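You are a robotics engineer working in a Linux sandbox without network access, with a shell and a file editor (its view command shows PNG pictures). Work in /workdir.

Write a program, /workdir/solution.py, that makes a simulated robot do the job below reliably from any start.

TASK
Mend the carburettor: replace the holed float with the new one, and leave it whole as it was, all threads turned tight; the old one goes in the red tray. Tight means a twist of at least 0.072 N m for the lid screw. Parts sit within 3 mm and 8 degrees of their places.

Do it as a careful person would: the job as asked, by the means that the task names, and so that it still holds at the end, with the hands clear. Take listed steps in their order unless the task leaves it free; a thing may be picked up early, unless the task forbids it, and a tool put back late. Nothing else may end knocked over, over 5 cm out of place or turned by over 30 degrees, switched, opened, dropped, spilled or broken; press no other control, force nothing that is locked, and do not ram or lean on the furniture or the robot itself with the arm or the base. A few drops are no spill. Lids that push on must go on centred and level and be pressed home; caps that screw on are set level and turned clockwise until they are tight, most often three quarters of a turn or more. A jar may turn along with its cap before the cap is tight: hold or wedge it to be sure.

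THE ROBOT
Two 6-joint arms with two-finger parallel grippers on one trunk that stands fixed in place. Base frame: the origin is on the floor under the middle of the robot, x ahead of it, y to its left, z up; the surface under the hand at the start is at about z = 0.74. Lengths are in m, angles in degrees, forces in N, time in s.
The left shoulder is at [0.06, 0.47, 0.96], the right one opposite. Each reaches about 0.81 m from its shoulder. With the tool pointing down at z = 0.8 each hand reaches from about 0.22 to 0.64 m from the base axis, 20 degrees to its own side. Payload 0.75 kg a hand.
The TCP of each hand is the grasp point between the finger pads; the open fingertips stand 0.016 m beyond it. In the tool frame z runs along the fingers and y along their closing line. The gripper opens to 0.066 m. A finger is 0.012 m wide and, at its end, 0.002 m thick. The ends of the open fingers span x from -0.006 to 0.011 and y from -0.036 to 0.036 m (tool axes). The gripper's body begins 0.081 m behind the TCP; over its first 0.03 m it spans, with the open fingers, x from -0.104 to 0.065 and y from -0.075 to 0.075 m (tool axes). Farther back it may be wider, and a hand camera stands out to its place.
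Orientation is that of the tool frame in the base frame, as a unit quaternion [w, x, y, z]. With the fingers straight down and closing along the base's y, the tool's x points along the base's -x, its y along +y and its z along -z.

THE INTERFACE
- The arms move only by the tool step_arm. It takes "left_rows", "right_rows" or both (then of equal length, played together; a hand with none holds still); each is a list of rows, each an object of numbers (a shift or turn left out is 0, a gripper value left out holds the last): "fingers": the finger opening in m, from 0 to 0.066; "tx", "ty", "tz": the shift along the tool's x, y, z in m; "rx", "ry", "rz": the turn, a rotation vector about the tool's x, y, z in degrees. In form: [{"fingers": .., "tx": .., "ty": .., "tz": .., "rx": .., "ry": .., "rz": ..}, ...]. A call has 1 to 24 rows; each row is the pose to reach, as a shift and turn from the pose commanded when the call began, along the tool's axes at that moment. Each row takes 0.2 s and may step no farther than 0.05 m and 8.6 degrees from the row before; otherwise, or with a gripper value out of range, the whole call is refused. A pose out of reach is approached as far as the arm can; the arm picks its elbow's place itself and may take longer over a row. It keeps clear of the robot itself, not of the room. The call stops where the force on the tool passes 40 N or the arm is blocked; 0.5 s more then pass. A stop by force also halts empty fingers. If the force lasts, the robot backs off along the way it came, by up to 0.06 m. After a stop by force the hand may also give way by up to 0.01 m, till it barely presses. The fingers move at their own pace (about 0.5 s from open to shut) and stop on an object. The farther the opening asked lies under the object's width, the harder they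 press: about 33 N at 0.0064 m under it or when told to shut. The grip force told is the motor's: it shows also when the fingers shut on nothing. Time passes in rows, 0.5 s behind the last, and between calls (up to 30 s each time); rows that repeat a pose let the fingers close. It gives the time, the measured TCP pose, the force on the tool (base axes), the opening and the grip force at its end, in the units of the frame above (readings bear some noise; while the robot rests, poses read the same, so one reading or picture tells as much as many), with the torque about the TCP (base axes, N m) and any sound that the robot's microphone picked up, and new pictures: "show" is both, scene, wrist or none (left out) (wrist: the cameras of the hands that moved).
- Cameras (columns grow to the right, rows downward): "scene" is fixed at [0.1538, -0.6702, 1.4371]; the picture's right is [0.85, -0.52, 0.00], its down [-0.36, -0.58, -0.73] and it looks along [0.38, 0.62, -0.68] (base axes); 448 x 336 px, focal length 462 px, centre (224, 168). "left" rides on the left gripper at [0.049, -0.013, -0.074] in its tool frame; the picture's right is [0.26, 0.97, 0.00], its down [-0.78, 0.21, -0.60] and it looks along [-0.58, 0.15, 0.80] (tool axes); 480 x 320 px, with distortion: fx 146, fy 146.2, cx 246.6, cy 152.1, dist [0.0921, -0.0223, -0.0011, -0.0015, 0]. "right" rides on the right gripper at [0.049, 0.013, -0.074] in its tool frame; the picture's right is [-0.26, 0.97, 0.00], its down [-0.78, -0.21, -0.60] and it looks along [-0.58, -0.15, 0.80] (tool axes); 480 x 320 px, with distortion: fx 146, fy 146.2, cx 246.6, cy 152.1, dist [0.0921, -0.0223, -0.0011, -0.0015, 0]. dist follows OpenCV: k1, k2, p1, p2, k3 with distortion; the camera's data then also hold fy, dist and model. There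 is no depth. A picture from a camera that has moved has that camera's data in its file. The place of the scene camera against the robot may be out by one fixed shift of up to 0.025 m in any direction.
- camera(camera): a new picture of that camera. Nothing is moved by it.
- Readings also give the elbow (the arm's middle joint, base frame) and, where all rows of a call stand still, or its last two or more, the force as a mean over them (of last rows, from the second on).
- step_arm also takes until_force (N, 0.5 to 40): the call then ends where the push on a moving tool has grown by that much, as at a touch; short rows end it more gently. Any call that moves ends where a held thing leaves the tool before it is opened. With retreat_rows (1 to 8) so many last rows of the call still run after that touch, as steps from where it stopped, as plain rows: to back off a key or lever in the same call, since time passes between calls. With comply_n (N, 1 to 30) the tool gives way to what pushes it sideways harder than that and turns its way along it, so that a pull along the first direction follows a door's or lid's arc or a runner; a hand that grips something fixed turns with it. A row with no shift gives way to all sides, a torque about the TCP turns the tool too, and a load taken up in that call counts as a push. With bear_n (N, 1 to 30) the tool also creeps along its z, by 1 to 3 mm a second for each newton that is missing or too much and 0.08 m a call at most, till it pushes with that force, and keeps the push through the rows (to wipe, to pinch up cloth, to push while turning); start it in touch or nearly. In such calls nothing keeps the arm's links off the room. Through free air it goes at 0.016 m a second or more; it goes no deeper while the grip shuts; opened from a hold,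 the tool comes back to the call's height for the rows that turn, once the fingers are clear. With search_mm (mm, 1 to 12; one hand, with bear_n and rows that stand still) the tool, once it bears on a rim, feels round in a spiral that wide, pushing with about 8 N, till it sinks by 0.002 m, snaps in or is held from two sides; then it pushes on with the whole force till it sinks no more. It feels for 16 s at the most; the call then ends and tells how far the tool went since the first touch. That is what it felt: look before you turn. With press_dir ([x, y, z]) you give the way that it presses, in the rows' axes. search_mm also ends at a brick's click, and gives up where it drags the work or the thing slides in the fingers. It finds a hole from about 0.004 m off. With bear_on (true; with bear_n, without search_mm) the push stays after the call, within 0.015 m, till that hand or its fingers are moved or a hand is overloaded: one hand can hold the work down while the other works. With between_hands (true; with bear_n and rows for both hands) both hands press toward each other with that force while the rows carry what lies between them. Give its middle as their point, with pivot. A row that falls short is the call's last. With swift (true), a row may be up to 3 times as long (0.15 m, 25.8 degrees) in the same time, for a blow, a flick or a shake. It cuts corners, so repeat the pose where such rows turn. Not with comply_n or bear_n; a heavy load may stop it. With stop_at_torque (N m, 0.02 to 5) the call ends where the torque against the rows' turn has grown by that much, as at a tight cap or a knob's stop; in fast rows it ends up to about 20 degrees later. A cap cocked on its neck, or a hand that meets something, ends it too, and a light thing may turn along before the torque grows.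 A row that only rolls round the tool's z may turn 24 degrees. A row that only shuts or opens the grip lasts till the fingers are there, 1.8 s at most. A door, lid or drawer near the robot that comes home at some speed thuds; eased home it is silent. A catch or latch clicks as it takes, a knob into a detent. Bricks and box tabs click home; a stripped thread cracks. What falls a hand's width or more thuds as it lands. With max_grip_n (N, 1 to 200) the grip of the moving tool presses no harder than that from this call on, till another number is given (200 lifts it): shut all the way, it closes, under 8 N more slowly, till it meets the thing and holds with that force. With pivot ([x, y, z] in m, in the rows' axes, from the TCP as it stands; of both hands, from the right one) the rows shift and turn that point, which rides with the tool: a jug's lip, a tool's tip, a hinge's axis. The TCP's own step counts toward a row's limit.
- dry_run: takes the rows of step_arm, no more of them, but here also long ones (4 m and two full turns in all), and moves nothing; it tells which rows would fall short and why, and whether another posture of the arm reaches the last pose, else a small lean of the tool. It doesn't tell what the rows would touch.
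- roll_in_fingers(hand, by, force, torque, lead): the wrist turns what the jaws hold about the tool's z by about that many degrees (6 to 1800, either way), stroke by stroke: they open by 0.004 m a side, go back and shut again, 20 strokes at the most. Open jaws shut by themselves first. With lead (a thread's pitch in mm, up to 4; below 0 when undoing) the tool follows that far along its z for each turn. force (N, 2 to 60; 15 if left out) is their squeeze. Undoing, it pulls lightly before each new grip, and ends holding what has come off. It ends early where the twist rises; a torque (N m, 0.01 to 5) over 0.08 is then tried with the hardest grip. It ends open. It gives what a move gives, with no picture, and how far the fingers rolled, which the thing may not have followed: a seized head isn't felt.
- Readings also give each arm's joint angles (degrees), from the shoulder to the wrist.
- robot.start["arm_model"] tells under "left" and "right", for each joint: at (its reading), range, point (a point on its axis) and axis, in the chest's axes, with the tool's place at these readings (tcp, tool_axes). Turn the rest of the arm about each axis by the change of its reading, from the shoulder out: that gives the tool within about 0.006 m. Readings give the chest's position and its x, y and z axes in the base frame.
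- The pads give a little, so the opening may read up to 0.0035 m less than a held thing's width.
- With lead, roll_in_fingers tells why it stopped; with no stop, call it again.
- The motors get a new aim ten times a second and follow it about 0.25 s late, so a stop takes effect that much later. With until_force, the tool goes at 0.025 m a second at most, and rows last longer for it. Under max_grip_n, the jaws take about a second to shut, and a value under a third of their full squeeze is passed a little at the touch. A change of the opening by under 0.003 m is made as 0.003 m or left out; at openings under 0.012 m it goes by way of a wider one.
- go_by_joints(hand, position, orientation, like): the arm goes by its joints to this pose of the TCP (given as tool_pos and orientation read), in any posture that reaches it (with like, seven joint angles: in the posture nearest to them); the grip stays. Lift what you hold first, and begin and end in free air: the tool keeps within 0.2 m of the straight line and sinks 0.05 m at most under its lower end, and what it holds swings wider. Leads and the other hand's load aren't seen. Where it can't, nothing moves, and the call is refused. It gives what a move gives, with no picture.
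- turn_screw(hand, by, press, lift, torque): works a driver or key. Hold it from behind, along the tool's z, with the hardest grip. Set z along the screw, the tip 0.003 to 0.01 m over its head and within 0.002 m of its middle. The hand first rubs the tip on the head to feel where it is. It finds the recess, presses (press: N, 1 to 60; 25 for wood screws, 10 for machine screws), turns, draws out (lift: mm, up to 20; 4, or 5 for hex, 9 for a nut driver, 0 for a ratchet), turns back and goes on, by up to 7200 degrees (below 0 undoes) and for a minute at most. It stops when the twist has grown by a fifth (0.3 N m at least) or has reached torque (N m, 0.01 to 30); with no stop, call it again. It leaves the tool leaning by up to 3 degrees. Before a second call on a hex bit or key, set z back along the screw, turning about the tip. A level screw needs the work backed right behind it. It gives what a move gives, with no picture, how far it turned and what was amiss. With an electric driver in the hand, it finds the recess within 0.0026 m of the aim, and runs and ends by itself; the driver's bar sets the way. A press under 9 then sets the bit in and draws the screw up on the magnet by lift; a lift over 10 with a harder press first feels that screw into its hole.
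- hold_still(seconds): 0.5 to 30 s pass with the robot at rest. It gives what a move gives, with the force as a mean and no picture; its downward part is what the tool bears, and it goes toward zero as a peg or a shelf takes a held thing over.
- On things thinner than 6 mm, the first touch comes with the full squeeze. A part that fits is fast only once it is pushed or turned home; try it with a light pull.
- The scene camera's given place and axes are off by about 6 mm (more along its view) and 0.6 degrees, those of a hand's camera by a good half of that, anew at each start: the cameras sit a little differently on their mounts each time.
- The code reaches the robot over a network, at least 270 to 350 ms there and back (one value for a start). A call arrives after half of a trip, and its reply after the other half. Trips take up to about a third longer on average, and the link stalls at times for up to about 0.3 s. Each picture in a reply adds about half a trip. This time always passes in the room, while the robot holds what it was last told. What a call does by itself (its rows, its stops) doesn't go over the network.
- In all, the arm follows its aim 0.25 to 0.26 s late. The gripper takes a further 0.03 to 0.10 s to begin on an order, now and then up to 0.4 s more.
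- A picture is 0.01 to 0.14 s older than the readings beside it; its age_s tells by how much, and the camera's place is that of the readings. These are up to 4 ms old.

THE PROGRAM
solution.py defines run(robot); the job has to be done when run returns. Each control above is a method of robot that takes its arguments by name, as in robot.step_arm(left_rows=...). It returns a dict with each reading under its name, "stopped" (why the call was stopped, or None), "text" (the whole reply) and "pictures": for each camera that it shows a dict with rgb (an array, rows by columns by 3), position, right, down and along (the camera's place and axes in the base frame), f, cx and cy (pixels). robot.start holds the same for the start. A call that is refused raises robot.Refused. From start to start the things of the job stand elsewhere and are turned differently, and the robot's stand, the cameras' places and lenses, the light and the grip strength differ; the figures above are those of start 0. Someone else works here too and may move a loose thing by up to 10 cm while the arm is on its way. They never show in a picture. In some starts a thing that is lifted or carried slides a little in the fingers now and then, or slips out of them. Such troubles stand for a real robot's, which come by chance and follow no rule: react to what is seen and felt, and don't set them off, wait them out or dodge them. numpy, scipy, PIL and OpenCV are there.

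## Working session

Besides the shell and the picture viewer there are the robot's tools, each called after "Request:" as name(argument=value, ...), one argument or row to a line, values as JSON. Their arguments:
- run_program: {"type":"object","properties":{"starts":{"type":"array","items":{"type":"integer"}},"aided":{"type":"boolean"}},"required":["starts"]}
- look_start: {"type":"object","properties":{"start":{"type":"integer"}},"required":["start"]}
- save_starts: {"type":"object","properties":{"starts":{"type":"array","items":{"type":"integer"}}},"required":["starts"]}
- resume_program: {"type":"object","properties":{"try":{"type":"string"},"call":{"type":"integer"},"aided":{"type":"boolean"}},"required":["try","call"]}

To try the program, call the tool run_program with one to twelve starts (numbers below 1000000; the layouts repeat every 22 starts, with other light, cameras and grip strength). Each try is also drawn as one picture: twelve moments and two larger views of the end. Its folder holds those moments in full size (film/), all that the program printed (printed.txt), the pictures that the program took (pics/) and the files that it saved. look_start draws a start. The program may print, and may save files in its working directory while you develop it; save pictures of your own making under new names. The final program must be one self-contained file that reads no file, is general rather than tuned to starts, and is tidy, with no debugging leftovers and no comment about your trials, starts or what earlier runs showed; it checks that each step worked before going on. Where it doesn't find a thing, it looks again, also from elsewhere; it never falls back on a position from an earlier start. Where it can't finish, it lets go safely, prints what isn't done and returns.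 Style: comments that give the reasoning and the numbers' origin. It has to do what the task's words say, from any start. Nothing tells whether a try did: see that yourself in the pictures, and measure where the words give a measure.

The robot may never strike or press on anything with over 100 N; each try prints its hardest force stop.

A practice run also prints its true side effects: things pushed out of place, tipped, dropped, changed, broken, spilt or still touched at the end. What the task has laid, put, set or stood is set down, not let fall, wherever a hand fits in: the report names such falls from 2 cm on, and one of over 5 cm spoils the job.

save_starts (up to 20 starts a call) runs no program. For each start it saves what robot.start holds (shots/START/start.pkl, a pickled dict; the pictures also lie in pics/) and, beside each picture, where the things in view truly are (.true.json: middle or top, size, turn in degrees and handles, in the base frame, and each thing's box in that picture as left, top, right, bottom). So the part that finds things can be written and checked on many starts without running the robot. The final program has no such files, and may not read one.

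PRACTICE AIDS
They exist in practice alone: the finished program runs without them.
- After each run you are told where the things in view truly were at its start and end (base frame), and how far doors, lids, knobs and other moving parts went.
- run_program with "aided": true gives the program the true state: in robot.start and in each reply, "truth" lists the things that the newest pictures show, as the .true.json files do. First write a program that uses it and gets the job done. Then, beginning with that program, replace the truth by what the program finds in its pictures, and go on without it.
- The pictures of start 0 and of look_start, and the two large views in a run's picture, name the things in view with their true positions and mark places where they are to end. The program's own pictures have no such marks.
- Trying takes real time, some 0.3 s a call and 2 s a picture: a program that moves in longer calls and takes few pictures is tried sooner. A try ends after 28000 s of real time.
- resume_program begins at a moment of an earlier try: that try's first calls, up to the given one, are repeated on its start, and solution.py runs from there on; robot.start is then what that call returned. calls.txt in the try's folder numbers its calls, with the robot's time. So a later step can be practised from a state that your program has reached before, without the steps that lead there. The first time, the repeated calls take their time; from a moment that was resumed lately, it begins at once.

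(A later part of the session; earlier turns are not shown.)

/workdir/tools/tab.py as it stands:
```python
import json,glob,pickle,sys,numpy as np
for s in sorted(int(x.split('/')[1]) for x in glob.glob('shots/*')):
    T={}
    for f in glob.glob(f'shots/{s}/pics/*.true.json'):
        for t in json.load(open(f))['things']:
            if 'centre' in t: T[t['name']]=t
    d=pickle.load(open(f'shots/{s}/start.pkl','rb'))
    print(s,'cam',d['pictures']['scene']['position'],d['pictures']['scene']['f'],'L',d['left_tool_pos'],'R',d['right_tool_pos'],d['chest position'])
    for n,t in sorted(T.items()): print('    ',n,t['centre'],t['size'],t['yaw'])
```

```bash
cd /workdir; cat exp/dbg.py exp/sb.py exp/sd.py tools/mk.py tools/core.py
```

```text
import pickle
np.set_printoptions(precision=2, suppress=True, linewidth=200)
def show(T): 
    return f"{(T[:3,3]*1000).round(1)} rot {np.degrees(as_six(T@DOWN)[:3]).round(1)}"
def truth(r, name):
    return [t for t in r.get('truth',[]) if t['name']==name and 'centre' in t]
def keep(name, arm, pic, **more):
    pickle.dump(dict(rgb=pic.rgb.astype(np.uint8), lens=(pic.focal,pic.centre,pic.dist), read=pic.read, tool=arm.tool(), mount=arm.mount, opening=arm.opening, hand=arm.hand, **more), open(name+'.pkl','wb'))
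    cv2.imwrite(name+'.png', pic.rgb[:,:,::-1].astype(np.uint8))
def state(arm): return {k:getattr(arm,k) for k in ('origin','error','doubt','lead','mount','nominal_mount','axes','pivots','zero','limits','rest')}
def at(x,y,z,yaw=0): return shift(x*MM,y*MM,z*MM)@turn('z',yaw)@DOWN
def calibrate(arm):
    shots=[]
    for w in (0.02,0.042,OPEN):
        arm.set_fingers(w,4); shots.append((arm.look(),arm.opening))
    arm.mount,q=fit_mount(arm.nominal_mount,shots)
    print('mount',(arm.mount[:3,3]-arm.nominal_mount[:3,3])*1000,q)
WHOLE=BODY+moved(LID+[screw_head(-1),screw_head(1)],SEAT)
def see(arm,name=None,solids=WHOLE,reaches=(4,3,2)):
    pic=arm.look(); t0=arm.tool(); f=arm.locate(pic,solids,reaches=reaches)
    print('see',name,f.matched,f.seen,f.used,'corr',(arm.tool()[:3,3]-t0[:3,3])*1000,round(angle_of(inverse(t0)@arm.tool()),2),'tool',show(arm.tool()))
    if name: keep(name,arm,pic)
    return pic
def go(arm,T,aside=.9*MM,along=.35*MM,**kw):
    t=arm.reply['time']; arm.move(T,**kw); m=arm.miss(T); ok=arm.settle(T,aside,along)
    print('go',show(T),'first miss',m[3:]*1000,np.degrees(m[:3]),'final',arm.miss(T)[3:]*1000,np.degrees(arm.miss(T)[:3]),ok,round(arm.reply['time']-t,1))
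def brief(r): return ' | '.join(l for l in r['text'].split('\n') if not any(k in l for k in ('chest','elbow','joint','left_' if BRIEF[0]=='right' else 'right_')))
BRIEF=['right']
def begin(robot,hand='right'):
    BRIEF[0]=hand
    arms={h:Arm(robot,h) for h in ('left','right')}
    c=np.array(truth(robot.start,'float chamber lid')[0]['centre'])
    for a in arms.values(): a.origin=np.r_[c[:2],.74]
    A=arms[hand]; B=arms['left' if hand=='right' else 'right']; sg=1 if hand=='right' else -1
    B.move(shift(*(np.array([.25,.38*sg,1.0])-B.origin))@DOWN)
    A.move(at(-60,-20*sg,170)); calibrate(A)
    A.move(at(-20,0,150)); see(A,'c0',reaches=(16,12,8,5,3,2))
    A.move(at(-20,0,135,40)); see(A,'c1')
    return A,B
LOG=[]
_drive=Arm.drive
def drive_log(self,path,leads,fingers=None,**o):
    j,b,l=self.joints,self.read,self.lead.copy()
    r=_drive(self,path,leads,fingers,**o)
    g=self.solve(self.forward(j)[0]@inverse(b)@self.read,self.joints)
    LOG.append(dict(hand=self.hand,n=len(path),j=j,want=np.array(path[-1]),aim=path[-1]+leads[-1]-l,gone=(g if g is not None else self.joints)-j,lead0=l,lead1=self.lead.copy()))
    return r
Arm.drive=drive_log
def screws(r): return [(t['name'],np.round(t.get('centre',t.get('middle',[0]*3)),4).tolist(),t.get('yaw',t.get('turn'))) for t in r.get('truth',[]) if 'screw' in t['name'] and 'lid' in t['name']]

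import base64,zlib
class Counted:
    def __init__(s,robot,n=0): s.__dict__.update(r=robot,n=n)
    def __getattr__(s,k):
        v=getattr(s.r,k)
        if k in('start','Refused'): return v
        def f(**a):
            s.__dict__['n']+=1
            return v(**a)
        return f
def checkpoint(name,robot,arms,**more):
    st=[{k:v for k,v in a.__dict__.items() if k not in('robot',)} for a in arms]
    for s in st: s['reply']={k:v for k,v in s['reply'].items() if k not in('pictures',)}
    pickle.dump((robot.n,st,more),open(f'cp_{name}.pkl','wb')); print('CHECKPOINT',name,robot.n)
def restore(robot):
    n,st,more=pickle.loads(zlib.decompress(base64.b64decode(CP)))
    robot=Counted(robot,n); arms=[]
    for s in st:
        a=Arm.__new__(Arm); a.__dict__.update(s); a.robot=robot; arms.append(a)
    BRIEF[0]=arms[0].hand
    return robot,arms,more
def true(robot,arm,*names,pic=None):
    r=robot.camera(camera=arm.hand)
    if pic: keep(pic,arm,Picture(r['pictures'][arm.hand]))
    for t in r['truth']:
        if any(n in t['name'] for n in names) and 'centre' in t: print('   TRUE',t['name'],((np.array(t['centre'])-arm.origin)*1000).round(0),t['size'],t['yaw'],t['tilt'],t.get('foot_top_z'))
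def stroke(A,sweep,grip=25,**o):
    # ends gripping
    n=int(np.ceil(abs(sweep)/23))
    r=A.play([{'rz':sweep*k/n} for k in range(1,n+1)]+[{'rz':sweep}],**o)
    return r
def regrip(A,back,grip=25):
    n=int(np.ceil(abs(back)/23))
    return A.play([{'fingers':.014}]+[{'rz':back*k/n} for k in range(1,n+1)]+[{'rz':back},{'rz':back,'fingers':0}],max_grip_n=grip)
def tyaw(robot,arm,side=-1):
    r=robot.camera(camera=arm.hand)
    return [(t['yaw'],t['foot_top_z'][0]) for t in r['truth'] if t['name']=='lid screw' and (t['centre'][1]-arm.origin[1])*side>0]
import functools
BLOCK=[Solid(np.vstack([box((-35,35),(-13.5,13.5),(0,12)),box((-32.5,32.5),(-16,16),(0,12))]),'wood')]
SCREW=[Solid(np.vstack([drum(4.1,0,2.8,sides=24),ring(3,4.9,sides=24)]),'brass'),Solid(drum(2.2,-10,0,sides=16),'brass')]
_op=outline_points
def fit_screw(A,pic,z=.0145):
    global outline_points
    M=inverse(A.mount); H=lambda v:shift(.003,0,z)@shift(v[0],v[1],v[2])@turn('y',np.degrees(v[3]))@shift(z=.002)@DOWN
    outline_points=functools.partial(_op,spacing=1.0)
    g=fit_model(pic,SCREW,lambda v:M@H(v),[.002,.0003,.001,.1],[],reaches=(3,2,2)); outline_points=_op
    print('   screw',g.matched,g.seen,g.values[:3]*1000,np.degrees(g.values[3]).round(1),'tip',apply(H(g.values),[0,0,-.01])*1000)
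    return H(g.values)
def fit_block(A,pic,B0,H=None):
    C=inverse(A.camera()); sc=[(s,inverse(A.mount)@H) for s in SCREW] if H is not None else []
    f=fit_model(pic,BLOCK,lambda v:C@B0@small_move(v),[.003,.003,.1,.004,.004,.002],A.fingers()+sc)
    return B0@small_move(f.values),f
def tr(robot,A,pic=None):
    r=robot.camera(camera=A.hand); p=Picture(r['pictures'][A.hand])
    if pic: keep(pic,A,p)
    out=[]
    for t in r['truth']:
        if ('lid' in t['name'] or 'block' in t['name']) and 'centre' in t:
            q=((np.array(t['centre'])-A.origin)*1000).round(0)
            out.append(f"{t['name'][-5:]} {q} y{t['yaw']} t{t['tilt']}")
    print('  ',pic,(apply(A.tool(),[3*MM,0,14*MM])*1000).round(1),round(A.opening*1000,1),A.reply.get('sound') or '',' | '.join(out))
    return p
def td(robot,A,pic=None,scene=False):
    r=robot.camera(camera=A.hand); p=Picture(r['pictures'][A.hand])
    if pic: keep(pic,A,p)
    if scene:
        r=robot.camera(camera='scene'); cv2.imwrite(pic+'_scene.png',r['pictures']['scene']['rgb'][:,:,::-1])
    out=[]
    for t in r['truth']:
        if 'driver' in t['name'] and 'centre' in t:
            q=((np.array(t['centre'])-A.origin)*1000).round(0)
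            out.append(f"{q} {t['size']} y{t['yaw']} t{t['tilt']} {t['foot_top_z']} h{((np.array(t['handles'][0])-A.origin)*1000).round(0)}")
    print('  ',pic,show(A.tool()),round(A.opening*1000,1),A.grip,A.force,A.reply.get('sound') or '',' | '.join(out))
    return p
def find_tip(pic,mount,depth):
    M=inverse(mount); light=pic.rgb.mean(2)
    dark=1-light/cv2.morphologyEx(cv2.GaussianBlur(light,(0,0),.8),cv2.MORPH_CLOSE,np.ones((1,13)))
    yellow=(chroma(pic.rgb)[...,1]<-.4)
    c=int(round(pic.project(apply(M,[0,0,depth]))[0])); r0=int(pic.project(apply(M,[0,0,depth-.12]))[1])
    top=np.nonzero(yellow[:r0+20,c-3:c+4].sum(1)>=4)[0]
    r=top[0]-3; rows=[];cols=[];str_=[]
    while r>2:
        w=cv2.blur(dark[r:r+1,c-7:c+8],(3,1))[0] if not rows else cv2.blur(dark[r:r+1,c-7:c+8],(3,1))[0]*(np.abs(np.arange(-7,8))<=1)
        c+=int(np.argmax(w))-7
        d=np.maximum(dark[r,c-4:c+5]-.02,0); s=d.sum()
        if len(rows)>3 and s<.45*np.median(str_):
            end=r+(.45*np.median(str_)-s)/(str_[-1]-s); break
        rows.append(r);cols.append(c+d@np.arange(-4,5)/s);str_.append(s); r-=1
    line=np.polyfit(rows,cols,1); px=np.array([np.polyval(line,end+1.1),end+1.1])
    ray=mount[:3,:3]@pic.rays(px); tip=mount[:3,3]+ray*(depth-mount[2,3])/ray[2]
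    print('   tip px',px,len(rows),round(np.median(str_),2),tip*1000)
    return tip
import sys,glob,base64,zlib,pickle
s=''.join(open(f).read() for f in sorted(glob.glob('/workdir/src/*.py')))
s+=open('/workdir/exp/dbg.py').read()
if len(sys.argv)>2:
    b=open(sys.argv[2],'rb').read(); s+=f"CP={base64.b64encode(zlib.compress(b))!r}\n"
s+=open(f'/workdir/exp/{sys.argv[1]}.py').read()
open('/workdir/solution.py','w').write(s); compile(s,'s','exec')
import glob,pickle,sys,os
for f in sorted(glob.glob('/workdir/src/*.py')):
    exec(compile(open(f).read(),f,'exec'),globals())
np.set_printoptions(precision=3, suppress=True, linewidth=170)
def load(f): return pickle.load(open(f,'rb'))
def draw(pic,solids,count,sc=4,crop=None,reach=2,gamma=.8):
    im=cv2.resize((255*(pic.rgb[:,:,::-1]/255)**gamma).astype(np.uint8),None,fx=sc,fy=sc,interpolation=cv2.INTER_CUBIC)
    for s,T in solids:
        pr,sh,n=silhouette(pic,s,T,1.5)
        for p in pic.project(apply(T,on_solid(s,pr,sh))): 
            q=np.clip((p+.5)*sc,-9,9999).astype(int); cv2.circle(im,tuple(q),0 if not s.outline else 1,(255,255,255) if not s.outline else (0,0,255),-1)
    if count:
        o,pr,sh,m,n,ok=outline_points(pic,solids,count,reach)
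        for p in m[ok]: cv2.circle(im,tuple(((p+.5)*sc).astype(int)),1,(0,255,0),-1)
    if crop: im=im[crop[1]*sc:crop[3]*sc,crop[0]*sc:crop[2]*sc]
    return im
def grid(ims,cols):
    h=max(i.shape[0] for i in ims);w=max(i.shape[1] for i in ims)
    ims=[np.pad(i,((0,h-i.shape[0]),(0,w-i.shape[1]),(0,0))) for i in ims]
    while len(ims)%cols: ims.append(np.zeros_like(ims[0]))
    return np.vstack([np.hstack(ims[i:i+cols]) for i in range(0,len(ims),cols)])
def picof(f):
    d=load(f); p=Picture.__new__(Picture); p.rgb=d['rgb'].astype(np.float32); p.focal,p.centre,p.dist=d['lens']; p.size=np.array(p.rgb.shape[1::-1]); p.read=d['read']
    d['fingers']=[(s,inverse(d['mount'])@shift(y=side*d['opening']/2)) for side,ss in FINGERS.items() for s in ss]
    d['cam']=d['tool']@d['mount']
    return p,d
```

```bash
cd /workdir; for f in e16 e20 e24 e25 e27 e30 e32; do echo "#### $f"; cat exp/$f.py; done
```

```text
#### e16
def run(robot):
    robot,(A,B),_=restore(robot)
    lean=[16]
    F=lambda x,y,z,yaw: shift(x*MM,y*MM,(z-9)*MM)@turn('z',yaw)@turn('y',-lean[0])@DOWN@shift(x=-2*MM,z=-9*MM)
    A.move(F(0,0,130,45),fingers=.024); see(A,'a0',BODY); go(A,F(0,0,100,45)); see(A,'a1',BODY)
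    r=A.move(F(0,0,78,45),pace=.004,until_force=8); print(r['stopped']); see(A,'a2',BODY)
    A.set_fingers(0,2,max_grip_n=200); print(A.opening,A.grip,A.force,show(A.tool())); true(robot,A,'float',pic='a3')
    for z in (100,125,140):
        A.move(F(0,0,z,45),pace=.008); print(A.opening,A.force,show(A.tool())); true(robot,A,'float',pic=f'b{z}')
    A.move(F(-10,80,140,45)); true(robot,A,'float','tray',pic='b1')
    A.move(F(30,130,130,45)); true(robot,A,'float','tray',pic='b2')
    A.move(F(30,130,70,45)); true(robot,A,'float','tray',pic='b3')
    r=A.move(F(30,130,45,45),pace=.002,until_force=5); print(r['stopped'],show(A.tool())); true(robot,A,'float',pic='b4')
    A.set_fingers(.024,2); A.move(F(30,130,85,45)); true(robot,A,'float',pic='b5')
    A.move(F(10,100,130,45),fingers=.066); true(robot,A,'float',pic='b6')
    A.move(F(0,0,130,45)); see(A,'b7',BODY); lean[0]=0
    A.move(F(-100,46,110,45),fingers=.03); see(A,'c0',BODY); go(A,F(-100,46,80,45)); see(A,'c1',BODY); go(A,F(-100,46,49,45))
    A.set_fingers(0,2,max_grip_n=200); print(A.opening,A.grip,A.force,show(A.tool())); true(robot,A,'float',pic='c2')
    A.move(F(-100,46,80,45)); true(robot,A,'float',pic='c3')
    A.move(F(-100,46,135,45)); true(robot,A,'float',pic='c4')
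    A.move(F(0,0,135,45)); see(A,'c5',BODY); go(A,F(0,0,120,45)); see(A,'c6',BODY);true(robot,A,'float'); go(A,F(0,0,118,45))
    checkpoint('over',robot,[A,B])
    r=A.move(F(0,0,100,45),pace=.002,until_force=5); print(r['stopped'],show(A.tool())); see(A,'c7',BODY); true(robot,A,'float')
    r=A.move(F(0,0,70,45),pace=.002,until_force=5); print(r['stopped'],show(A.tool())); see(A,'c8',BODY); true(robot,A,'float')
    A.set_fingers(.022,2); A.move(F(0,0,115,45)); see(A,'c9',BODY); true(robot,A,'float')
    checkpoint('swapped',robot,[A,B])
    L=lambda z,x=0,y=0: at(x,y,z,90)@shift(x=-2*MM)
    A.move(L(130,-151,-17),fingers=.04); see(A,'d0',BODY); A.move(L(60,-151,-17)); see(A,'d1',BODY); go(A,L(32,-151,-17))
    A.set_fingers(0,2,max_grip_n=200); print(A.opening,A.grip,A.force,show(A.tool())); true(robot,A,'lid',pic='d2')
    A.move(L(60,-151,-17)); true(robot,A,'lid',pic='d3'); A.move(L(135,-151,-17)); true(robot,A,'lid',pic='d4')
    A.move(L(135)); see(A,'d5',BODY); go(A,L(120)); see(A,'d6',BODY); true(robot,A,'lid')
    checkpoint('lidover',robot,[A,B])
    go(A,L(105)); see(A,'d7',BODY); true(robot,A,'lid')
    r=A.move(L(85),pace=.002,until_force=6); print(r['stopped'],show(A.tool())); see(A,'d8',BODY); true(robot,A,'lid')
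    A.set_fingers(.034,2); true(robot,A,'lid'); A.move(L(125)); see(A,'d9'); true(robot,A,'lid')
    checkpoint('lidon',robot,[A,B])
#### e20
def line(robot,A,pic=None):
    r=robot.camera(camera=A.hand)
    if pic: keep(pic,A,Picture(r['pictures'][A.hand]))
    out=[];c=None;n=0
    for t in r['truth']:
        if 'lid' in t['name'] and 'centre' in t:
            p=((np.array(t['centre'])-A.origin)*1000).round(0)
            out.append(f"{t['name'][-5:]} {p} y{t['yaw']} t{t['tilt']} f{round(t['foot_top_z'][0]*1000-740)}")
            if 'chamber' in t['name']: c=p
            else: n+=p[2]>50
    print('  ',(apply(A.tool(),[2*MM,0,12*MM])*1000).round(1),A.reply.get('sound') or '',' | '.join(out))
    return c,n
def inhand(A,pic):
    M=inverse(A.mount); S=LID+[screw_head(-1,-1),screw_head(1,-1)]
    H=lambda v:shift(.002,0,.011)@shift(v[0],v[1],v[2])@small_move(np.r_[v[3],v[4],v[5],0,0,0])@DOWN@turn('z',-90)@shift(z=-.017)
    f=fit_model(pic,S,lambda v:M@H(v),[.002,.0004,.002,.005,.05,.05],A.fingers()+[(s,inverse(A.camera())) for s in BODY])
    print('   hold',f.values[:3]*1000,np.degrees(f.values[3:]),f.matched,f.seen)
    return H(f.values)
def run(robot):
    robot,(A,B),_=restore(robot)
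    rng=np.random.default_rng(1)
    L=lambda z,x=0,y=0,yaw=90: at(x,y,z,yaw)@shift(x=-2*MM)
    A.move(L(130,-151,-17),fingers=.04); see(A,None,BODY); A.move(L(60,-151,-17)); see(A,None,BODY); go(A,L(32,-151,-17))
    A.set_fingers(0,2,max_grip_n=200); line(robot,A)
    A.move(L(60,-151,-17))
    for k in range(14):
        print('CYCLE',k)
        A.move(L(135,-110,0)); H=inhand(A,A.look()); line(robot,A)
        A.move(L(135)); A.move(L(112)); see(A,None,BODY)
        T=shift(z=(64+10)*MM)@inverse(H); A.move(shift(z=2*MM)@T); see(A,None,BODY)
        t=A.reply['time']; ok=A.settle(T,.6*MM,.9*MM,tries=25); print(ok,round(A.reply['time']-t)); line(robot,A)
        A.set_fingers(.030,2); A.move(L(112)); see(A,f'd{k}'); c,n=line(robot,A)
        if n<2: return
        if k==13: break
        A.move(L(98)); A.settle(L(92.5),.7*MM,.8*MM,tries=20); A.set_fingers(0,2); line(robot,A); A.move(L(135),pace=.025); c,n=line(robot,A)
        if n<2: return
    checkpoint('lidon',robot,[A,B])
    P=np.array([3,0,14])*MM; S=np.array([0,-31*MM])
    T=lambda z,yaw=90: at(0,-31,z,yaw)@shift(x=-3*MM)
    A.move(L(130)); A.move(T(130),fingers=.016); A.move(T(102)); see(A,'s0'); go(A,T(90)); see(A,'s1')
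    for k in range(30):
        z=max(87,89.5-.2*k)
        A.swivel(P,S,135-yaw_of(A.tool()@DOWN),.014); A.settle(T(z,135),1.2*MM,.6*MM)
        r=A.swivel(P,S,-90,0,max_grip_n=20,stop_at_torque=.03); print(k,A.opening,show(A.tool()),r['stopped'],tyaw(robot,A,-1))
        if r['stopped']: break
#### e24
import functools
BLOCK=[Solid(np.vstack([box((-35,35),(-13.5,13.5),(0,12)),box((-32.5,32.5),(-16,16),(0,12))]),'wood')]
SCREW=[Solid(np.vstack([drum(4.1,0,2.8,sides=24),ring(3,4.9,sides=24)]),'brass'),Solid(drum(2.2,-10,0,sides=16),'brass')]
_op=outline_points
def fit_screw(A,pic,z=.0145):
    global outline_points
    M=inverse(A.mount); H=lambda v:shift(.003,0,z)@shift(v[0],v[1],v[2])@turn('y',np.degrees(v[3]))@shift(z=.002)@DOWN
    outline_points=functools.partial(_op,spacing=1.0)
    g=fit_model(pic,SCREW,lambda v:M@H(v),[.002,.0003,.001,.1],[],reaches=(3,2,2)); outline_points=_op
    print('   screw',g.matched,g.seen,g.values[:3]*1000,np.degrees(g.values[3]).round(1),'tip',apply(H(g.values),[0,0,-.01])*1000)
    return H(g.values)
def fit_block(A,pic,B0,H=None):
    C=inverse(A.camera()); sc=[(s,inverse(A.mount)@H) for s in SCREW] if H is not None else []
    f=fit_model(pic,BLOCK,lambda v:C@B0@small_move(v),[.003,.003,.1,.004,.004,.002],A.fingers()+sc)
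    return B0@small_move(f.values),f
def tr(robot,A,pic=None):
    r=robot.camera(camera=A.hand); p=Picture(r['pictures'][A.hand])
    if pic: keep(pic,A,p)
    out=[]
    for t in r['truth']:
        if ('lid' in t['name'] or 'block' in t['name']) and 'centre' in t:
            q=((np.array(t['centre'])-A.origin)*1000).round(0)
            out.append(f"{t['name'][-5:]} {q} y{t['yaw']} t{t['tilt']}")
    print('  ',pic,(apply(A.tool(),[3*MM,0,14*MM])*1000).round(1),round(A.opening*1000,1),A.reply.get('sound') or '',' | '.join(out))
    return p
def run(robot):
    robot,(A,B),_=restore(robot)
    Bp=shift(.061,-.117,0)@turn('z',-110); yaw=60
    H=fit_screw(A,A.look())
    def aim(h,dx=0,dy=0):
        hole=apply(Bp,[-.018,0,.012]); tip=apply(H,[0,0,-.01])
        return shift(*(hole+[dx*MM,dy*MM,h*MM]))@turn('z',yaw)@DOWN@shift(*-tip)
    def off(): return ((apply(A.tool()@H,[0,0,-.01])-apply(Bp,[-.018,0,.012]))*1000).round(1)
    A.move(aim(20)); Bp,f=fit_block(A,A.look(),Bp,H)
    for k in range(12):
        print('TRY',k)
        A.move(aim(6)); p=A.look(); H=fit_screw(A,p); Bp,f=fit_block(A,p,Bp,H); print('   block',Bp[:3,3]*1000,f.matched,f.seen)
        if k<8:
            t=A.reply['time']; ok=A.settle(aim(3),.5*MM,1*MM,tries=15); print('   settled',ok,round(A.reply['time']-t),off())
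            r=A.move(aim(-5),pace=.002); print('   down',off(),A.force,r['stopped'])
        else:
            d=[(1.5,0),(0,1.5),(-1.5,0),(0,-2)][k-8]
            ok=A.settle(aim(2.5,*d),.6*MM,1*MM,tries=15); print('   settled',ok,off())
            r=A.play([{'tz':0}]*4,bear_n=3,search_mm=3); print('   search',off(),brief(r)); A.lead=np.zeros(6)
        tr(robot,A,f'p{k}')
        A.move(shift(z=.014)@A.tool(),pace=.004); tr(robot,A)
#### e25
import functools
BLOCK=[Solid(np.vstack([box((-35,35),(-13.5,13.5),(0,12)),box((-32.5,32.5),(-16,16),(0,12))]),'wood')]
SCREW=[Solid(np.vstack([drum(4.1,0,2.8,sides=24),ring(3,4.9,sides=24)]),'brass'),Solid(drum(2.2,-10,0,sides=16),'brass')]
_op=outline_points
def fit_screw(A,pic,z=.0145):
    global outline_points
    M=inverse(A.mount); H=lambda v:shift(.003,0,z)@shift(v[0],v[1],v[2])@turn('y',np.degrees(v[3]))@shift(z=.002)@DOWN
    outline_points=functools.partial(_op,spacing=1.0)
    g=fit_model(pic,SCREW,lambda v:M@H(v),[.002,.0003,.001,.1],[],reaches=(3,2,2)); outline_points=_op
    print('   screw',g.matched,g.seen,g.values[:3]*1000,np.degrees(g.values[3]).round(1),'tip',apply(H(g.values),[0,0,-.01])*1000)
    return H(g.values)
def fit_block(A,pic,B0,H=None):
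    C=inverse(A.camera()); sc=[(s,inverse(A.mount)@H) for s in SCREW] if H is not None else []
    f=fit_model(pic,BLOCK,lambda v:C@B0@small_move(v),[.003,.003,.1,.004,.004,.002],A.fingers()+sc)
    return B0@small_move(f.values),f
def tr(robot,A,pic=None):
    r=robot.camera(camera=A.hand); p=Picture(r['pictures'][A.hand])
    if pic: keep(pic,A,p)
    out=[]
    for t in r['truth']:
        if ('lid' in t['name'] or 'block' in t['name']) and 'centre' in t:
            q=((np.array(t['centre'])-A.origin)*1000).round(0)
            out.append(f"{t['name'][-5:]} {q} y{t['yaw']} t{t['tilt']}")
    print('  ',pic,(apply(A.tool(),[3*MM,0,14*MM])*1000).round(1),round(A.opening*1000,1),A.reply.get('sound') or '',' | '.join(out))
    return p
def run(robot):
    robot,(A,B),_=restore(robot)
    yaw=110
    H=fit_screw(A,A.look())
    hole=np.array([0,-.031,.069]); S0=BODY+moved(LID,SEAT)
    def aim(h,dx=0,dy=0):
        tip=apply(H,[0,0,-.01])
        return shift(*(hole+[dx*MM,dy*MM,h*MM]))@turn('z',yaw)@DOWN@shift(*-tip)
    def off(): return ((apply(A.tool()@H,[0,0,-.01])-hole)*1000).round(1)
    A.move(shift(z=.04)@A.tool()); A.move(aim(35)); see(A,None,S0)
    n=0
    for k in range(12):
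        print('TRY',k)
        A.move(aim(6)); p=see(A,None,S0); H=fit_screw(A,p)
        t=A.reply['time']; ok=A.settle(aim(3),.5*MM,1*MM,tries=15); print('   settled',ok,round(A.reply['time']-t),off())
        r=A.move(aim(-5),pace=.002); print('   down',off(),A.force,r['stopped']); tr(robot,A,f'p{k}')
        if off()[2]<-2:
            r=A.move(aim(-9),pace=.002); print('   down2',off(),A.force,r['stopped']); tr(robot,A)
            n+=1
            if n==4: break
        A.move(shift(z=.014)@A.tool(),pace=.004); tr(robot,A)
    checkpoint('in',robot,[A,B])
    P=np.array([3,0,14])*MM; S=np.array([0,-31*MM])
    T=lambda z,yaw=90: at(0,-31,z,yaw)@shift(x=-3*MM)
    A.set_fingers(.014,2); tr(robot,A,'q0'); A.move(T(105,110)); see(A,'q1'); tr(robot,A)
    go(A,T(89.5,110))
    for k in range(30):
        z=max(87,89.5-.2*k)
        A.swivel(P,S,135-yaw_of(A.tool()@DOWN),.014); A.settle(T(z,135),1.2*MM,.6*MM)
        r=A.swivel(P,S,-90,0,max_grip_n=20,stop_at_torque=.03); print(k,A.opening,show(A.tool()),r['stopped'],tyaw(robot,A,-1))
        if r['stopped']: break
#### e27
def td(robot,A,pic=None,scene=False):
    r=robot.camera(camera=A.hand); p=Picture(r['pictures'][A.hand])
    if pic: keep(pic,A,p)
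    if scene:
        r=robot.camera(camera='scene'); cv2.imwrite(pic+'_scene.png',r['pictures']['scene']['rgb'][:,:,::-1])
    out=[]
    for t in r['truth']:
        if 'driver' in t['name'] and 'centre' in t:
            q=((np.array(t['centre'])-A.origin)*1000).round(0)
            out.append(f"{q} {t['size']} y{t['yaw']} t{t['tilt']} {t['foot_top_z']} h{((np.array(t['handles'][0])-A.origin)*1000).round(0)}")
    print('  ',pic,show(A.tool()),round(A.opening*1000,1),A.grip,A.force,A.reply.get('sound') or '',' | '.join(out))
    return p
def run(robot):
    robot,(A,B),_=restore(robot)
    D=shift(-.121,-.141,.015)@turn('z',67)
    def over(s,z,yaw=0,side=0): return D@shift(s*MM,side*MM,(z-15)*MM)@turn('z',yaw)@DOWN@shift(x=-2*MM)
    A.move(over(-72,21),fingers=.05,pace=.006); A.settle(over(-72,21),1.5*MM,1*MM); td(robot,A,'w0')
    A.set_fingers(0,6,max_grip_n=8); td(robot,A,'w1')
    checkpoint('pinch',robot,[A,B])
    for z in (40,70,110,150,190,220):
        s=-72+172-np.sqrt(max(172**2-(z-21)**2,0))
        A.move(over(-72+.6*(s+72),z),pace=.008); td(robot,A,f'x{z}',True)
    A.set_fingers(0,4,max_grip_n=4); td(robot,A,'y0',True)
    A.set_fingers(0,4,max_grip_n=200); td(robot,A,'y1',True)
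    checkpoint('hang',robot,[A,B])
#### e30
def td(robot,A,pic=None,scene=False):
    r=robot.camera(camera=A.hand); p=Picture(r['pictures'][A.hand])
    if pic: keep(pic,A,p)
    if scene:
        r=robot.camera(camera='scene'); cv2.imwrite(pic+'_scene.png',r['pictures']['scene']['rgb'][:,:,::-1])
    out=[]
    for t in r['truth']:
        if 'driver' in t['name'] and 'centre' in t:
            q=((np.array(t['centre'])-A.origin)*1000).round(0)
            out.append(f"{q} {t['size']} y{t['yaw']} t{t['tilt']} {t['foot_top_z']} h{((np.array(t['handles'][0])-A.origin)*1000).round(0)}")
    print('  ',pic,show(A.tool()),round(A.opening*1000,1),A.grip,A.force,A.reply.get('sound') or '',' | '.join(out))
    return p
def find_tip(pic,mount,depth):
    M=inverse(mount); light=pic.rgb.mean(2)
    dark=1-light/cv2.morphologyEx(cv2.GaussianBlur(light,(0,0),.8),cv2.MORPH_CLOSE,np.ones((1,13)))
    yellow=(chroma(pic.rgb)[...,1]<-.4)
    c=int(round(pic.project(apply(M,[0,0,depth]))[0])); r0=int(pic.project(apply(M,[0,0,depth-.12]))[1])
    top=np.nonzero(yellow[:r0+20,c-3:c+4].sum(1)>=4)[0]
    r=top[0]-3; rows=[];cols=[];str_=[]
    while r>2:
        w=cv2.blur(dark[r:r+1,c-7:c+8],(3,1))[0] if not rows else cv2.blur(dark[r:r+1,c-7:c+8],(3,1))[0]*(np.abs(np.arange(-7,8))<=1)
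        c+=int(np.argmax(w))-7
        d=np.maximum(dark[r,c-4:c+5]-.02,0); s=d.sum()
        if len(rows)>3 and s<.45*np.median(str_):
            end=r+(.45*np.median(str_)-s)/(str_[-1]-s); break
        rows.append(r);cols.append(c+d@np.arange(-4,5)/s);str_.append(s); r-=1
    line=np.polyfit(rows,cols,1); px=np.array([np.polyval(line,end+1.1),end+1.1])
    ray=mount[:3,:3]@pic.rays(px); tip=mount[:3,3]+ray*(depth-mount[2,3])/ray[2]
    print('   tip px',px,len(rows),round(np.median(str_),2),tip*1000)
    return tip
def run(robot):
    robot,(A,B),_=restore(robot)
    D=shift(-.121,-.141,0)@turn('z',67); depth=.183
    for k in range(6):
        tip=find_tip(td(robot,A,f'a{k}'),A.mount,depth)
        if abs(tip[0])<.0025: break
        A.move(D@shift(z=.004)@DOWN@shift(*-tip))
        r=A.play([{'tz':0}]*5,bear_n=3); print('down',A.force,show(A.tool()),r['stopped'])
        depth=A.tool()[2,3]
        r=A.move(A.tool()@shift(x=tip[0]),pace=.002,bear_n=3); print('   ',A.force,show(A.tool()),r['stopped'])
        depth=A.tool()[2,3]
        A.move(shift(z=.02)@A.tool(),pace=.005)
    checkpoint('inline',robot,[A,B])
    T=lambda h:at(0,-31,74+h,50)@shift(*-tip)
    A.move(shift(z=.09)@A.tool()); A.move(T(35)); see(A,'c1'); A.move(T(8)); see(A,'c2'); A.settle(T(5),.8*MM,1*MM,tries=20); td(robot,A,'c3',True); print(apply(A.tool(),tip)*1000,tyaw(robot,A))
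    checkpoint('above',robot,[A,B],tip=tip)
    r=robot.turn_screw(hand='right',by=-90,press=10,lift=4); A.take(r); print(brief(r)); td(robot,A,'c4',True); print(apply(A.tool(),tip)*1000,tyaw(robot,A))
#### e32
def td(robot,A,pic=None,scene=False):
    r=robot.camera(camera=A.hand); p=Picture(r['pictures'][A.hand])
    if pic: keep(pic,A,p)
    if scene:
        r=robot.camera(camera='scene'); cv2.imwrite(pic+'_scene.png',r['pictures']['scene']['rgb'][:,:,::-1])
    out=[]
    for t in r['truth']:
        if 'driver' in t['name'] and 'centre' in t:
            q=((np.array(t['centre'])-A.origin)*1000).round(0)
            out.append(f"{q} {t['size']} y{t['yaw']} t{t['tilt']} {t['foot_top_z']} h{((np.array(t['handles'][0])-A.origin)*1000).round(0)}")
    print('  ',pic,show(A.tool()),round(A.opening*1000,1),A.grip,A.force,A.reply.get('sound') or '',' | '.join(out))
    return p
def find_tip(pic,mount,depth):
    M=inverse(mount); light=pic.rgb.mean(2)
    dark=1-light/cv2.morphologyEx(cv2.GaussianBlur(light,(0,0),.8),cv2.MORPH_CLOSE,np.ones((1,13)))
    yellow=(chroma(pic.rgb)[...,1]<-.4)
    c=int(round(pic.project(apply(M,[0,0,depth]))[0])); r0=int(pic.project(apply(M,[0,0,depth-.12]))[1])
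    top=np.nonzero(yellow[:r0+20,c-3:c+4].sum(1)>=4)[0]
    r=top[0]-3; rows=[];cols=[];str_=[]
    while r>2:
        w=cv2.blur(dark[r:r+1,c-7:c+8],(3,1))[0] if not rows else cv2.blur(dark[r:r+1,c-7:c+8],(3,1))[0]*(np.abs(np.arange(-7,8))<=1)
        c+=int(np.argmax(w))-7
        d=np.maximum(dark[r,c-4:c+5]-.02,0); s=d.sum()
        if len(rows)>3 and s<.45*np.median(str_):
            end=r+(.45*np.median(str_)-s)/(str_[-1]-s); break
        rows.append(r);cols.append(c+d@np.arange(-4,5)/s);str_.append(s); r-=1
    line=np.polyfit(rows,cols,1); px=np.array([np.polyval(line,end+1.1),end+1.1])
    ray=mount[:3,:3]@pic.rays(px); tip=mount[:3,3]+ray*(depth-mount[2,3])/ray[2]
    print('   tip px',px,len(rows),round(np.median(str_),2),tip*1000)
    return tip
def run(robot):
    robot,(A,B),m=restore(robot); tip=m['tip']+[0,0,.003]
    rng=np.random.default_rng(0); rec=[]
    for k in range(30):
        d=rng.uniform(-1.5,1.5,2)
        T=lambda h:at(d[0],-31+d[1],74+h,50)@shift(*-tip)
        A.move(T(9),pace=.004); A.settle(T(3.5),.9*MM,1.2*MM,tries=12)
        p=see(A,f'h{k}') if 0 else A.look(); A.locate(p,WHOLE); keep(f'h{k}',A,p); a=apply(A.tool(),tip)*1000-(0,-31,74)
        r=A.move(T(-5),pace=.002); b=apply(A.tool(),tip)*1000-(0,-31,74)
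        r=robot.camera(camera='right'); keep(f'l{k}',A,Picture(r['pictures']['right']))
        t=[t for t in r['truth'] if 'driver' in t['name'] and 'centre' in t][0]
        print(k,a.round(1),b.round(1),A.force,'foot',round(t['foot_top_z'][0]*1000-740),t['tilt'],t['yaw'])
        A.move(shift(z=.012)@A.tool(),pace=.004)
```

```bash
cd /workdir; python tools/tab.py; cat shots/0/*scene*.true.json | head -c 5000; ls shots/0 shots/0/pics
```

```text
0 cam [ 0.1538 -0.6702  1.4371] 461.6 L [0.3493, 0.0497, 0.9892] R [0.358, -0.261, 1.0718] [0.0, -0.0001, 0.96]
     carburettor leaflet [0.652, -0.156, 0.873] [0.42, 0.193, 0.265] -89.0
     cross screwdriver [0.312, -0.281, 0.755] [0.204, 0.034, 0.031] 67.0
     finned head [0.348, -0.5, 0.755] [0.092, 0.092, 0.03] -90.0
     float chamber lid [0.433, -0.14, 0.821] [0.076, 0.047, 0.042] -90.0
     lid screw [0.433, -0.171, 0.806] [0.009, 0.009, 0.015] -90.0
     new barrel [0.506, -0.515, 0.778] [0.092, 0.116, 0.076] -90.0
     new float [0.333, -0.094, 0.766] [0.034, 0.034, 0.053] -22.0
     red tray [0.479, 0.005, 0.751] [0.11, 0.09, 0.022] 99.0
     screw block [0.494, -0.257, 0.746] [0.07, 0.032, 0.012] -110.0
1 cam [-0.1417  0.3606  1.1831] 461.6 L [0.2778, 0.0825, 1.0485] R [0.3643, -0.203, 1.0401] [-0.0, 0.0, 0.96]
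     carburettor leaflet [0.752, -0.12, 0.873] [0.42, 0.193, 0.265] -74.0
     cross screwdriver [0.407, -0.251, 0.755] [0.204, 0.034, 0.031] 80.0
     finned head [0.398, -0.45, 0.755] [0.092, 0.092, 0.03] -90.0
     float chamber lid [0.483, -0.09, 0.821] [0.076, 0.047, 0.042] -90.0
     new barrel [0.556, -0.465, 0.778] [0.092, 0.116, 0.076] -90.0
     new float [0.557, 0.128, 0.766] [0.034, 0.034, 0.053] -132.0
     red tray [0.468, 0.036, 0.751] [0.11, 0.09, 0.022] -173.0
     screw block [0.483, -0.251, 0.746] [0.07, 0.032, 0.012] -81.0
2 cam [ 0.0966 -0.5516  1.8539] 461.6 L [0.3412, 0.2426, 1.0715] R [0.2842, -0.0464, 1.0405] [-0.0, -0.0001, 0.96]
     cross screwdriver [0.376, -0.065, 0.755] [0.204, 0.034, 0.031] 58.0
     finned head [0.398, -0.3, 0.755] [0.092, 0.092, 0.03] -90.0
     float chamber lid [0.483, 0.06, 0.821] [0.076, 0.047, 0.042] -90.0
     new float [0.559, 0.199, 0.766] [0.034, 0.034, 0.053] 70.0
     red tray [0.344, 0.134, 0.751] [0.11, 0.09, 0.022] -73.0
3 cam [-0.0998  0.4426  1.3555] 461.6 L [0.3679, 0.1979, 1.0143] R [0.3223, -0.1435, 0.9916] [-0.0001, 0.0002, 0.9599]
     brass washer [0.328, -0.51, 0.757] [0.018, 0.017, 0.002] -90.0
     carburettor leaflet [0.684, -0.105, 0.873] [0.42, 0.193, 0.265] -89.0
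     cross screwdriver [0.326, -0.198, 0.755] [0.204, 0.034, 0.031] 76.0
     finned head [0.348, -0.4, 0.755] [0.092, 0.092, 0.03] -90.0
     float chamber lid [0.433, -0.04, 0.821] [0.076, 0.047, 0.042] -90.0
     head nut [0.276, -0.51, 0.754] [0.015, 0.013, 0.012] -90.0
     lid screw [0.433, -0.071, 0.806] [0.009, 0.009, 0.015] -90.0
     new barrel [0.506, -0.415, 0.778] [0.092, 0.116, 0.076] -90.0
     new float [0.51, 0.106, 0.766] [0.034, 0.034, 0.053] 136.0
     red tray [0.378, 0.084, 0.751] [0.11, 0.09, 0.022] 54.0
     screw block [0.455, -0.192, 0.746] [0.07, 0.032, 0.012] -90.0
4 cam [-0.2267 -1.2164  1.8999] 461.6 L [0.3515, 0.0165, 0.9886] R [0.4413, -0.3588, 1.0327] [0.0, -0.0, 0.9601]
     black plug cap [0.568, -0.675, 0.761] [0.02, 0.019, 0.042] -90.0
     brass washer [0.378, -0.707, 0.757] [0.018, 0.017, 0.002] -90.0
     carburettor leaflet [0.72, -0.249, 0.873] [0.42, 0.193, 0.265] -94.0
     cross screwdriver [0.358, -0.304, 0.755] [0.204, 0.034, 0.031] 51.0
     finned head [0.398, -0.55, 0.755] [0.092, 0.092, 0.03] -90.0
     float chamber lid [0.483, -0.19, 0.821] [0.076, 0.047, 0.042] -90.0
     head nut [0.326, -0.66, 0.754] [0.015, 0.013, 0.012] -90.0
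     lid screw [0.483, -0.221, 0.806] [0.009, 0.009, 0.015] -90.0
     new barrel [0.556, -0.565, 0.778] [0.092, 0.116, 0.076] -90.0
     new float [0.483, -0.065, 0.766] [0.034, 0.034, 0.053] -107.0
     new piston [0.483, -0.675, 0.762] [0.04, 0.04, 0.044] -90.0
     red tray [0.344, -0.039, 0.751] [0.11, 0.09, 0.022] -110.0
     screw block [0.547, -0.358, 0.746] [0.07, 0.032, 0.012] -103.0
5 cam [ 0.0885 -0.61    1.4213] 461.6 L [0.3468, 0.0647, 0.9891] R [0.3306, -0.2557, 1.0957] [0.0001, 0.0, 0.9601]
     cross screwdriver [0.428, -0.334, 0.755] [0.204, 0.034, 0.031] 59.0
     float chamber lid [0.533, -0.19, 0.821] [0.076, 0.047, 0.042] -90.0
     new float [0.546, -0.057, 0.766] [0.034, 0.034, 0.053] -163.0
     red tray [0.409, -0.036, 0.751] [0.11, 0.09, 0.022] -96.0
     screw block [0.572, -0.327, 0.746] [0.07, 0.032, 0.012] -108.0
6 cam [ 0.3164 -0.7083  1.4673] 461.6 L [0.3428, 0.0814, 0.9902] R [0.3745, -0.3016, 1.0492] [0.0001, -0.0, 0.9601]
     carburettor leaflet [0.716, -0.191, 0.873] [0.42, 0.193, 0.265] -81.0
     cross screwdriver [0.337, -0.268, 0.755] [0.204, 0.034, 0.031] 58.0
     finned head [0.398, -0.55, 0.755] [0.092, 0.092, 0.03] -90.0
     float chamber lid [0.483, -0.19, 0.821] [0.076, 0.047, 0.042] -90.0
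     new barrel [0.556, -0.565, 0.778] [0.092, 0.116, 0.076] -90.0
     new float [0.519, 0.017, 0.766] [0.034, 0.034, 0.053] -140.0
     red tray [0.4, -0.051, 0.751] [0.11, 0.09, 0.022] 60.0
     screw block [0.488, -0.352, 0.746] [0.07, 0.032, 0.012] -100.0
7 cam [ 0.2623 -0.6717  1.3769] 440.5 L [0.3288, 0.131, 0.9906] R [0.26, -0.1273, 1.0761] [0.0001, 0.0, 0.9601]
     cross screwdriver [0.374, -0.161, 0.755] [0.204, 0.034, 0.031] 82.0
     float chamber lid [0.483, -0.09, 0.821] [0.076, 0.047, 0.042] -90.0
     new float [0.617, 0.058, 0.766] [0.034, 0.034, 0.053] 25.0
     red tray [0.366, 0.056, 0.751] [0.11, 0.09, 0.022] -92.0
     screw block [0.526, -0.196, 0.746] [0.07, 0.032, 0.012] -84.0
8 cam [ 0.1506 -0.6235  1.4336] 461.6 L [0.3242, 0.1404, 0.9913] R [0.316, -0.1589, 1.0699] [-0.0001, -0.0001, 0.9599]
     cross screwdriver [0.339, -0.184, 0.755] [0.204, 0.034, 0.031] 60.0
     finned head [0.398, -0.45, 0.755] [0.092, 0.092, 0.03] -90.0
     float chamber lid [0.483, -0.09, 0.821] [0.076, 0.047, 0.042] -90.0
     new float [0.493, 0.046, 0.766] [0.034, 0.034, 0.053] 97.0
     red tray [0.359, 0.021, 0.751] [0.11, 0.09, 0.022] 62.0
     screw block [0.492, -0.29, 0.746] [0.07, 0.032, 0.012] -101.0
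9 cam [ 0.3691 -0.7798  1.4056] 453.7 L [0.2805, 0.0717, 1.0615] R [0.3537, -0.2216, 1.016] [-0.0, 0.0, 0.9599]
     cross screwdriver [0.422, -0.289, 0.755] [0.204, 0.034, 0.031] 73.0
     finned head [0.448, -0.55, 0.755] [0.092, 0.092, 0.03] -90.0
     float chamber lid [0.533, -0.19, 0.821] [0.076, 0.047, 0.042] -90.0
     new float [0.572, -0.024, 0.766] [0.034, 0.034, 0.053] 83.0
     red tray [0.475, -0.029, 0.751] [0.11, 0.09, 0.022] 77.0
     screw block [0.607, -0.324, 0.746] [0.07, 0.032, 0.012] -87.0
10 cam [ 0.1808 -0.7053  1.3756] 461.6 L [0.278, 0.0797, 1.067] R [0.3489, -0.2297, 1.0546] [-0.0002, 0.0001, 0.96]
     brass washer [0.378, -0.56, 0.757] [0.018, 0.017, 0.002] -90.0
     cross screwdriver [0.423, -0.265, 0.755] [0.204, 0.034, 0.031] 71.0
     finned head [0.398, -0.45, 0.755] [0.092, 0.092, 0.03] -90.0
     float chamber lid [0.483, -0.09, 0.821] [0.076, 0.047, 0.042] -90.0
     head nut [0.326, -0.56, 0.754] [0.015, 0.013, 0.012] -90.0
     new barrel [0.556, -0.465, 0.778] [0.092, 0.116, 0.076] -90.0
     new float [0.54, 0.077, 0.766] [0.034, 0.034, 0.053] 150.0
     red tray [0.371, 0.002, 0.751] [0.11, 0.09, 0.022] -103.0
     screw block [0.572, -0.255, 0.746] [0.07, 0.032, 0.012] -97.0
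11 cam [ 0.2692 -0.6259  1.5004] 461.6 L [0.3315, 0.1206, 0.9912] R [0.3077, -0.1753, 1.0895] [-0.0, -0.0001, 0.9601]
     cross screwdriver [0.32, -0.228, 0.755] [0.204, 0.034, 0.031] 58.0
     finned head [0.348, -0.45, 0.755] [0.092, 0.092, 0.03] -90.0
     float chamber lid [0.433, -0.09, 0.821] [0.076, 0.047, 0.042] -90.0
     lid screw [0.433, -0.121, 0.806] [0.009, 0.009, 0.015] -90.0
     new float [0.317, -0.061, 0.766] [0.034, 0.034, 0.053] -46.0
     red tray [0.417, 0.066, 0.751] [0.11, 0.09, 0.022] -125.0
     screw block [0.453, -0.25, 0.746] [0.07, 0.032, 0.012] -63.0
12 cam [ 0.1538 -0.6897  1.301 ] 461.6 L [0.2681, 0.1094, 1.0727] R [0.3121, -0.1661, 1.0577] [-0.0001, -0.0, 0.96]
     carburettor leaflet [0.694, -0.087, 0.873] [0.42, 0.193, 0.265] -87.0
     cross screwdriver [0.321, -0.212, 0.755] [0.204, 0.034, 0.031] 67.0
     finned head [0.348, -0.45, 0.755] [0.092, 0.092, 0.03] -90.0
     float chamber lid [0.433, -0.09, 0.821] [0.076, 0.047, 0.042] -90.0
     new barrel [0.506, -0.465, 0.778] [0.092, 0.116, 0.076] -90.0
     new float [0.529, 0.043, 0.766] [0.034, 0.034, 0.053] 55.0
     red tray [0.383, 0.063, 0.751] [0.11, 0.09, 0.022] -12.0
     screw block [0.521, -0.232, 0.746] [0.07, 0.032, 0.012] -67.0
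13 cam [-0.0517  0.4358  1.8366] 461.6 L [0.3392, 0.0965, 1.0266] R [0.3726, -0.2836, 1.0222] [0.0, -0.0002, 0.9603]
     brass washer [0.378, -0.61, 0.757] [0.018, 0.017, 0.002] -90.0
     carburettor leaflet [0.706, -0.132, 0.873] [0.42, 0.193, 0.265] -85.0
     cross screwdriver [0.357, -0.294, 0.755] [0.204, 0.034, 0.031] 60.0
     finned head [0.398, -0.5, 0.755] [0.092, 0.092, 0.03] -90.0
     float chamber lid [0.483, -0.14, 0.821] [0.076, 0.047, 0.042] -90.0
     head nut [0.326, -0.61, 0.754] [0.015, 0.013, 0.012] -90.0
     new barrel [0.556, -0.515, 0.778] [0.092, 0.116, 0.076] -90.0
     new float [0.371, -0.114, 0.766] [0.034, 0.034, 0.053] 22.0
     new piston [0.483, -0.625, 0.762] [0.04, 0.04, 0.044] -90.0
     red tray [0.476, 0.03, 0.751] [0.11, 0.09, 0.022] -89.0
     screw block [0.504, -0.308, 0.746] [0.07, 0.032, 0.012] -92.0
14 cam [-0.0151  0.0671  2.0041] 461.6 L [0.3292, 0.1297, 1.0152] R [0.3018, -0.1837, 1.1008] [0.0, -0.0, 0.96]
     carburettor leaflet [0.644, -0.131, 0.873] [0.42, 0.193, 0.265] -94.0
     cross screwdriver [0.343, -0.249, 0.755] [0.204, 0.034, 0.031] 83.0
     finned head [0.348, -0.45, 0.755] [0.092, 0.092, 0.03] -90.0
     float chamber lid [0.433, -0.09, 0.821] [0.076, 0.047, 0.042] -90.0
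     lid screw [0.433, -0.121, 0.806] [0.009, 0.009, 0.015] -90.0
     new float [0.429, 0.113, 0.766] [0.034, 0.034, 0.053] -40.0
     red tray [0.296, 0.039, 0.751] [0.11, 0.09, 0.022] -91.0
     screw block [0.445, -0.28, 0.746] [0.07, 0.032, 0.012] -72.0
15 cam [ 0.1934 -0.5707  1.5424] 461.6 L [0.3483, 0.0486, 0.9895] R [0.3369, -0.2479, 1.0726] [-0.0002, -0.0001, 0.9602]
     carburettor leaflet [0.693, -0.199, 0.873] [0.42, 0.193, 0.265] -86.0
     cross screwdriver [0.422, -0.35, 0.755] [0.204, 0.034, 0.031] 54.0
     finned head [0.398, -0.55, 0.755] [0.092, 0.092, 0.03] -90.0
     float chamber lid [0.483, -0.19, 0.821] [0.076, 0.047, 0.042] -90.0
     new float [0.531, 0.012, 0.766] [0.034, 0.034, 0.053] 96.0
     red tray [0.415, -0.041, 0.751] [0.11, 0.09, 0.022] 31.0
     screw block [0.536, -0.324, 0.746] [0.07, 0.032, 0.012] -96.0
16 cam [ 0.1478 -0.6644  1.3822] 461.6 L [0.3432, 0.0831, 1.0266] R [0.3614, -0.2089, 1.0341] [0.0002, 0.0001, 0.9599]
     carburettor leaflet [0.734, -0.154, 0.873] [0.42, 0.193, 0.265] -95.0
     cross screwdriver [0.365, -0.177, 0.755] [0.204, 0.034, 0.031] 61.0
     finned head [0.398, -0.5, 0.755] [0.092, 0.092, 0.03] -90.0
     float chamber lid [0.483, -0.14, 0.821] [0.076, 0.047, 0.042] -90.0
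     new barrel [0.556, -0.515, 0.778] [0.092, 0.116, 0.076] -90.0
     new float [0.548, 0.018, 0.766] [0.034, 0.034, 0.053] -157.0
     red tray [0.389, -0.006, 0.751] [0.11, 0.09, 0.022] 179.0
     screw block [0.505, -0.255, 0.746] [0.07, 0.032, 0.012] -81.0
17 cam [ 0.2481 -0.8117  1.3575] 452.7 L [0.2878, 0.0316, 1.049] R [0.3054, -0.1786, 1.1093] [-0.0, -0.0002, 0.96]
     cross screwdriver [0.35, -0.277, 0.755] [0.204, 0.034, 0.031] 64.0
     float chamber lid [0.483, -0.14, 0.821] [0.076, 0.047, 0.042] -90.0
     new float [0.53, 0.008, 0.766] [0.034, 0.034, 0.053] 40.0
     red tray [0.366, -0.055, 0.751] [0.11, 0.09, 0.022] 71.0
     screw block [0.487, -0.254, 0.746] [0.07, 0.032, 0.012] -111.0
18 cam [ 0.1738 -0.646   1.4473] 461.6 L [0.3311, 0.1222, 0.9906] R [0.3035, -0.1815, 1.0738] [0.0, -0.0, 0.9598]
     cross screwdriver [0.343, -0.245, 0.755] [0.204, 0.034, 0.031] 41.0
     finned head [0.348, -0.45, 0.755] [0.092, 0.092, 0.03] -90.0
     float chamber lid [0.433, -0.09, 0.821] [0.076, 0.047, 0.042] -90.0
     lid screw [0.433, -0.121, 0.806] [0.009, 0.009, 0.015] -90.0
     new float [0.464, 0.064, 0.766] [0.034, 0.034, 0.053] 105.0
     red tray [0.338, 0.015, 0.751] [0.11, 0.09, 0.022] -28.0
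     screw block [0.562, -0.177, 0.746] [0.07, 0.032, 0.012] -90.0
19 cam [-0.1348  0.3416  1.4864] 461.6 L [0.4057, 0.2662, 1.0151] R [0.2713, -0.1001, 1.0651] [-0.0001, -0.0001, 0.96]
     cross screwdriver [0.343, -0.144, 0.755] [0.204, 0.034, 0.031] 34.0
     finned head [0.348, -0.35, 0.755] [0.092, 0.092, 0.03] -90.0
     float chamber lid [0.433, 0.01, 0.821] [0.076, 0.047, 0.042] -90.0
     lid screw [0.433, -0.021, 0.806] [0.009, 0.009, 0.015] -90.0
     new float [0.476, 0.184, 0.766] [0.034, 0.034, 0.053] -13.0
     red tray [0.36, 0.15, 0.751] [0.11, 0.09, 0.022] -112.0
     screw block [0.492, -0.153, 0.746] [0.07, 0.032, 0.012] -118.0
shots/0:
pics
start.pkl

shots/0/pics:
000_left.json
000_left.png
000_left.true.json
000_right.json
000_right.png
000_right.true.json
000_scene.json
000_scene.png
000_scene.true.jsoncat: 'shots/0/*scene*.true.json': No such file or directory
```

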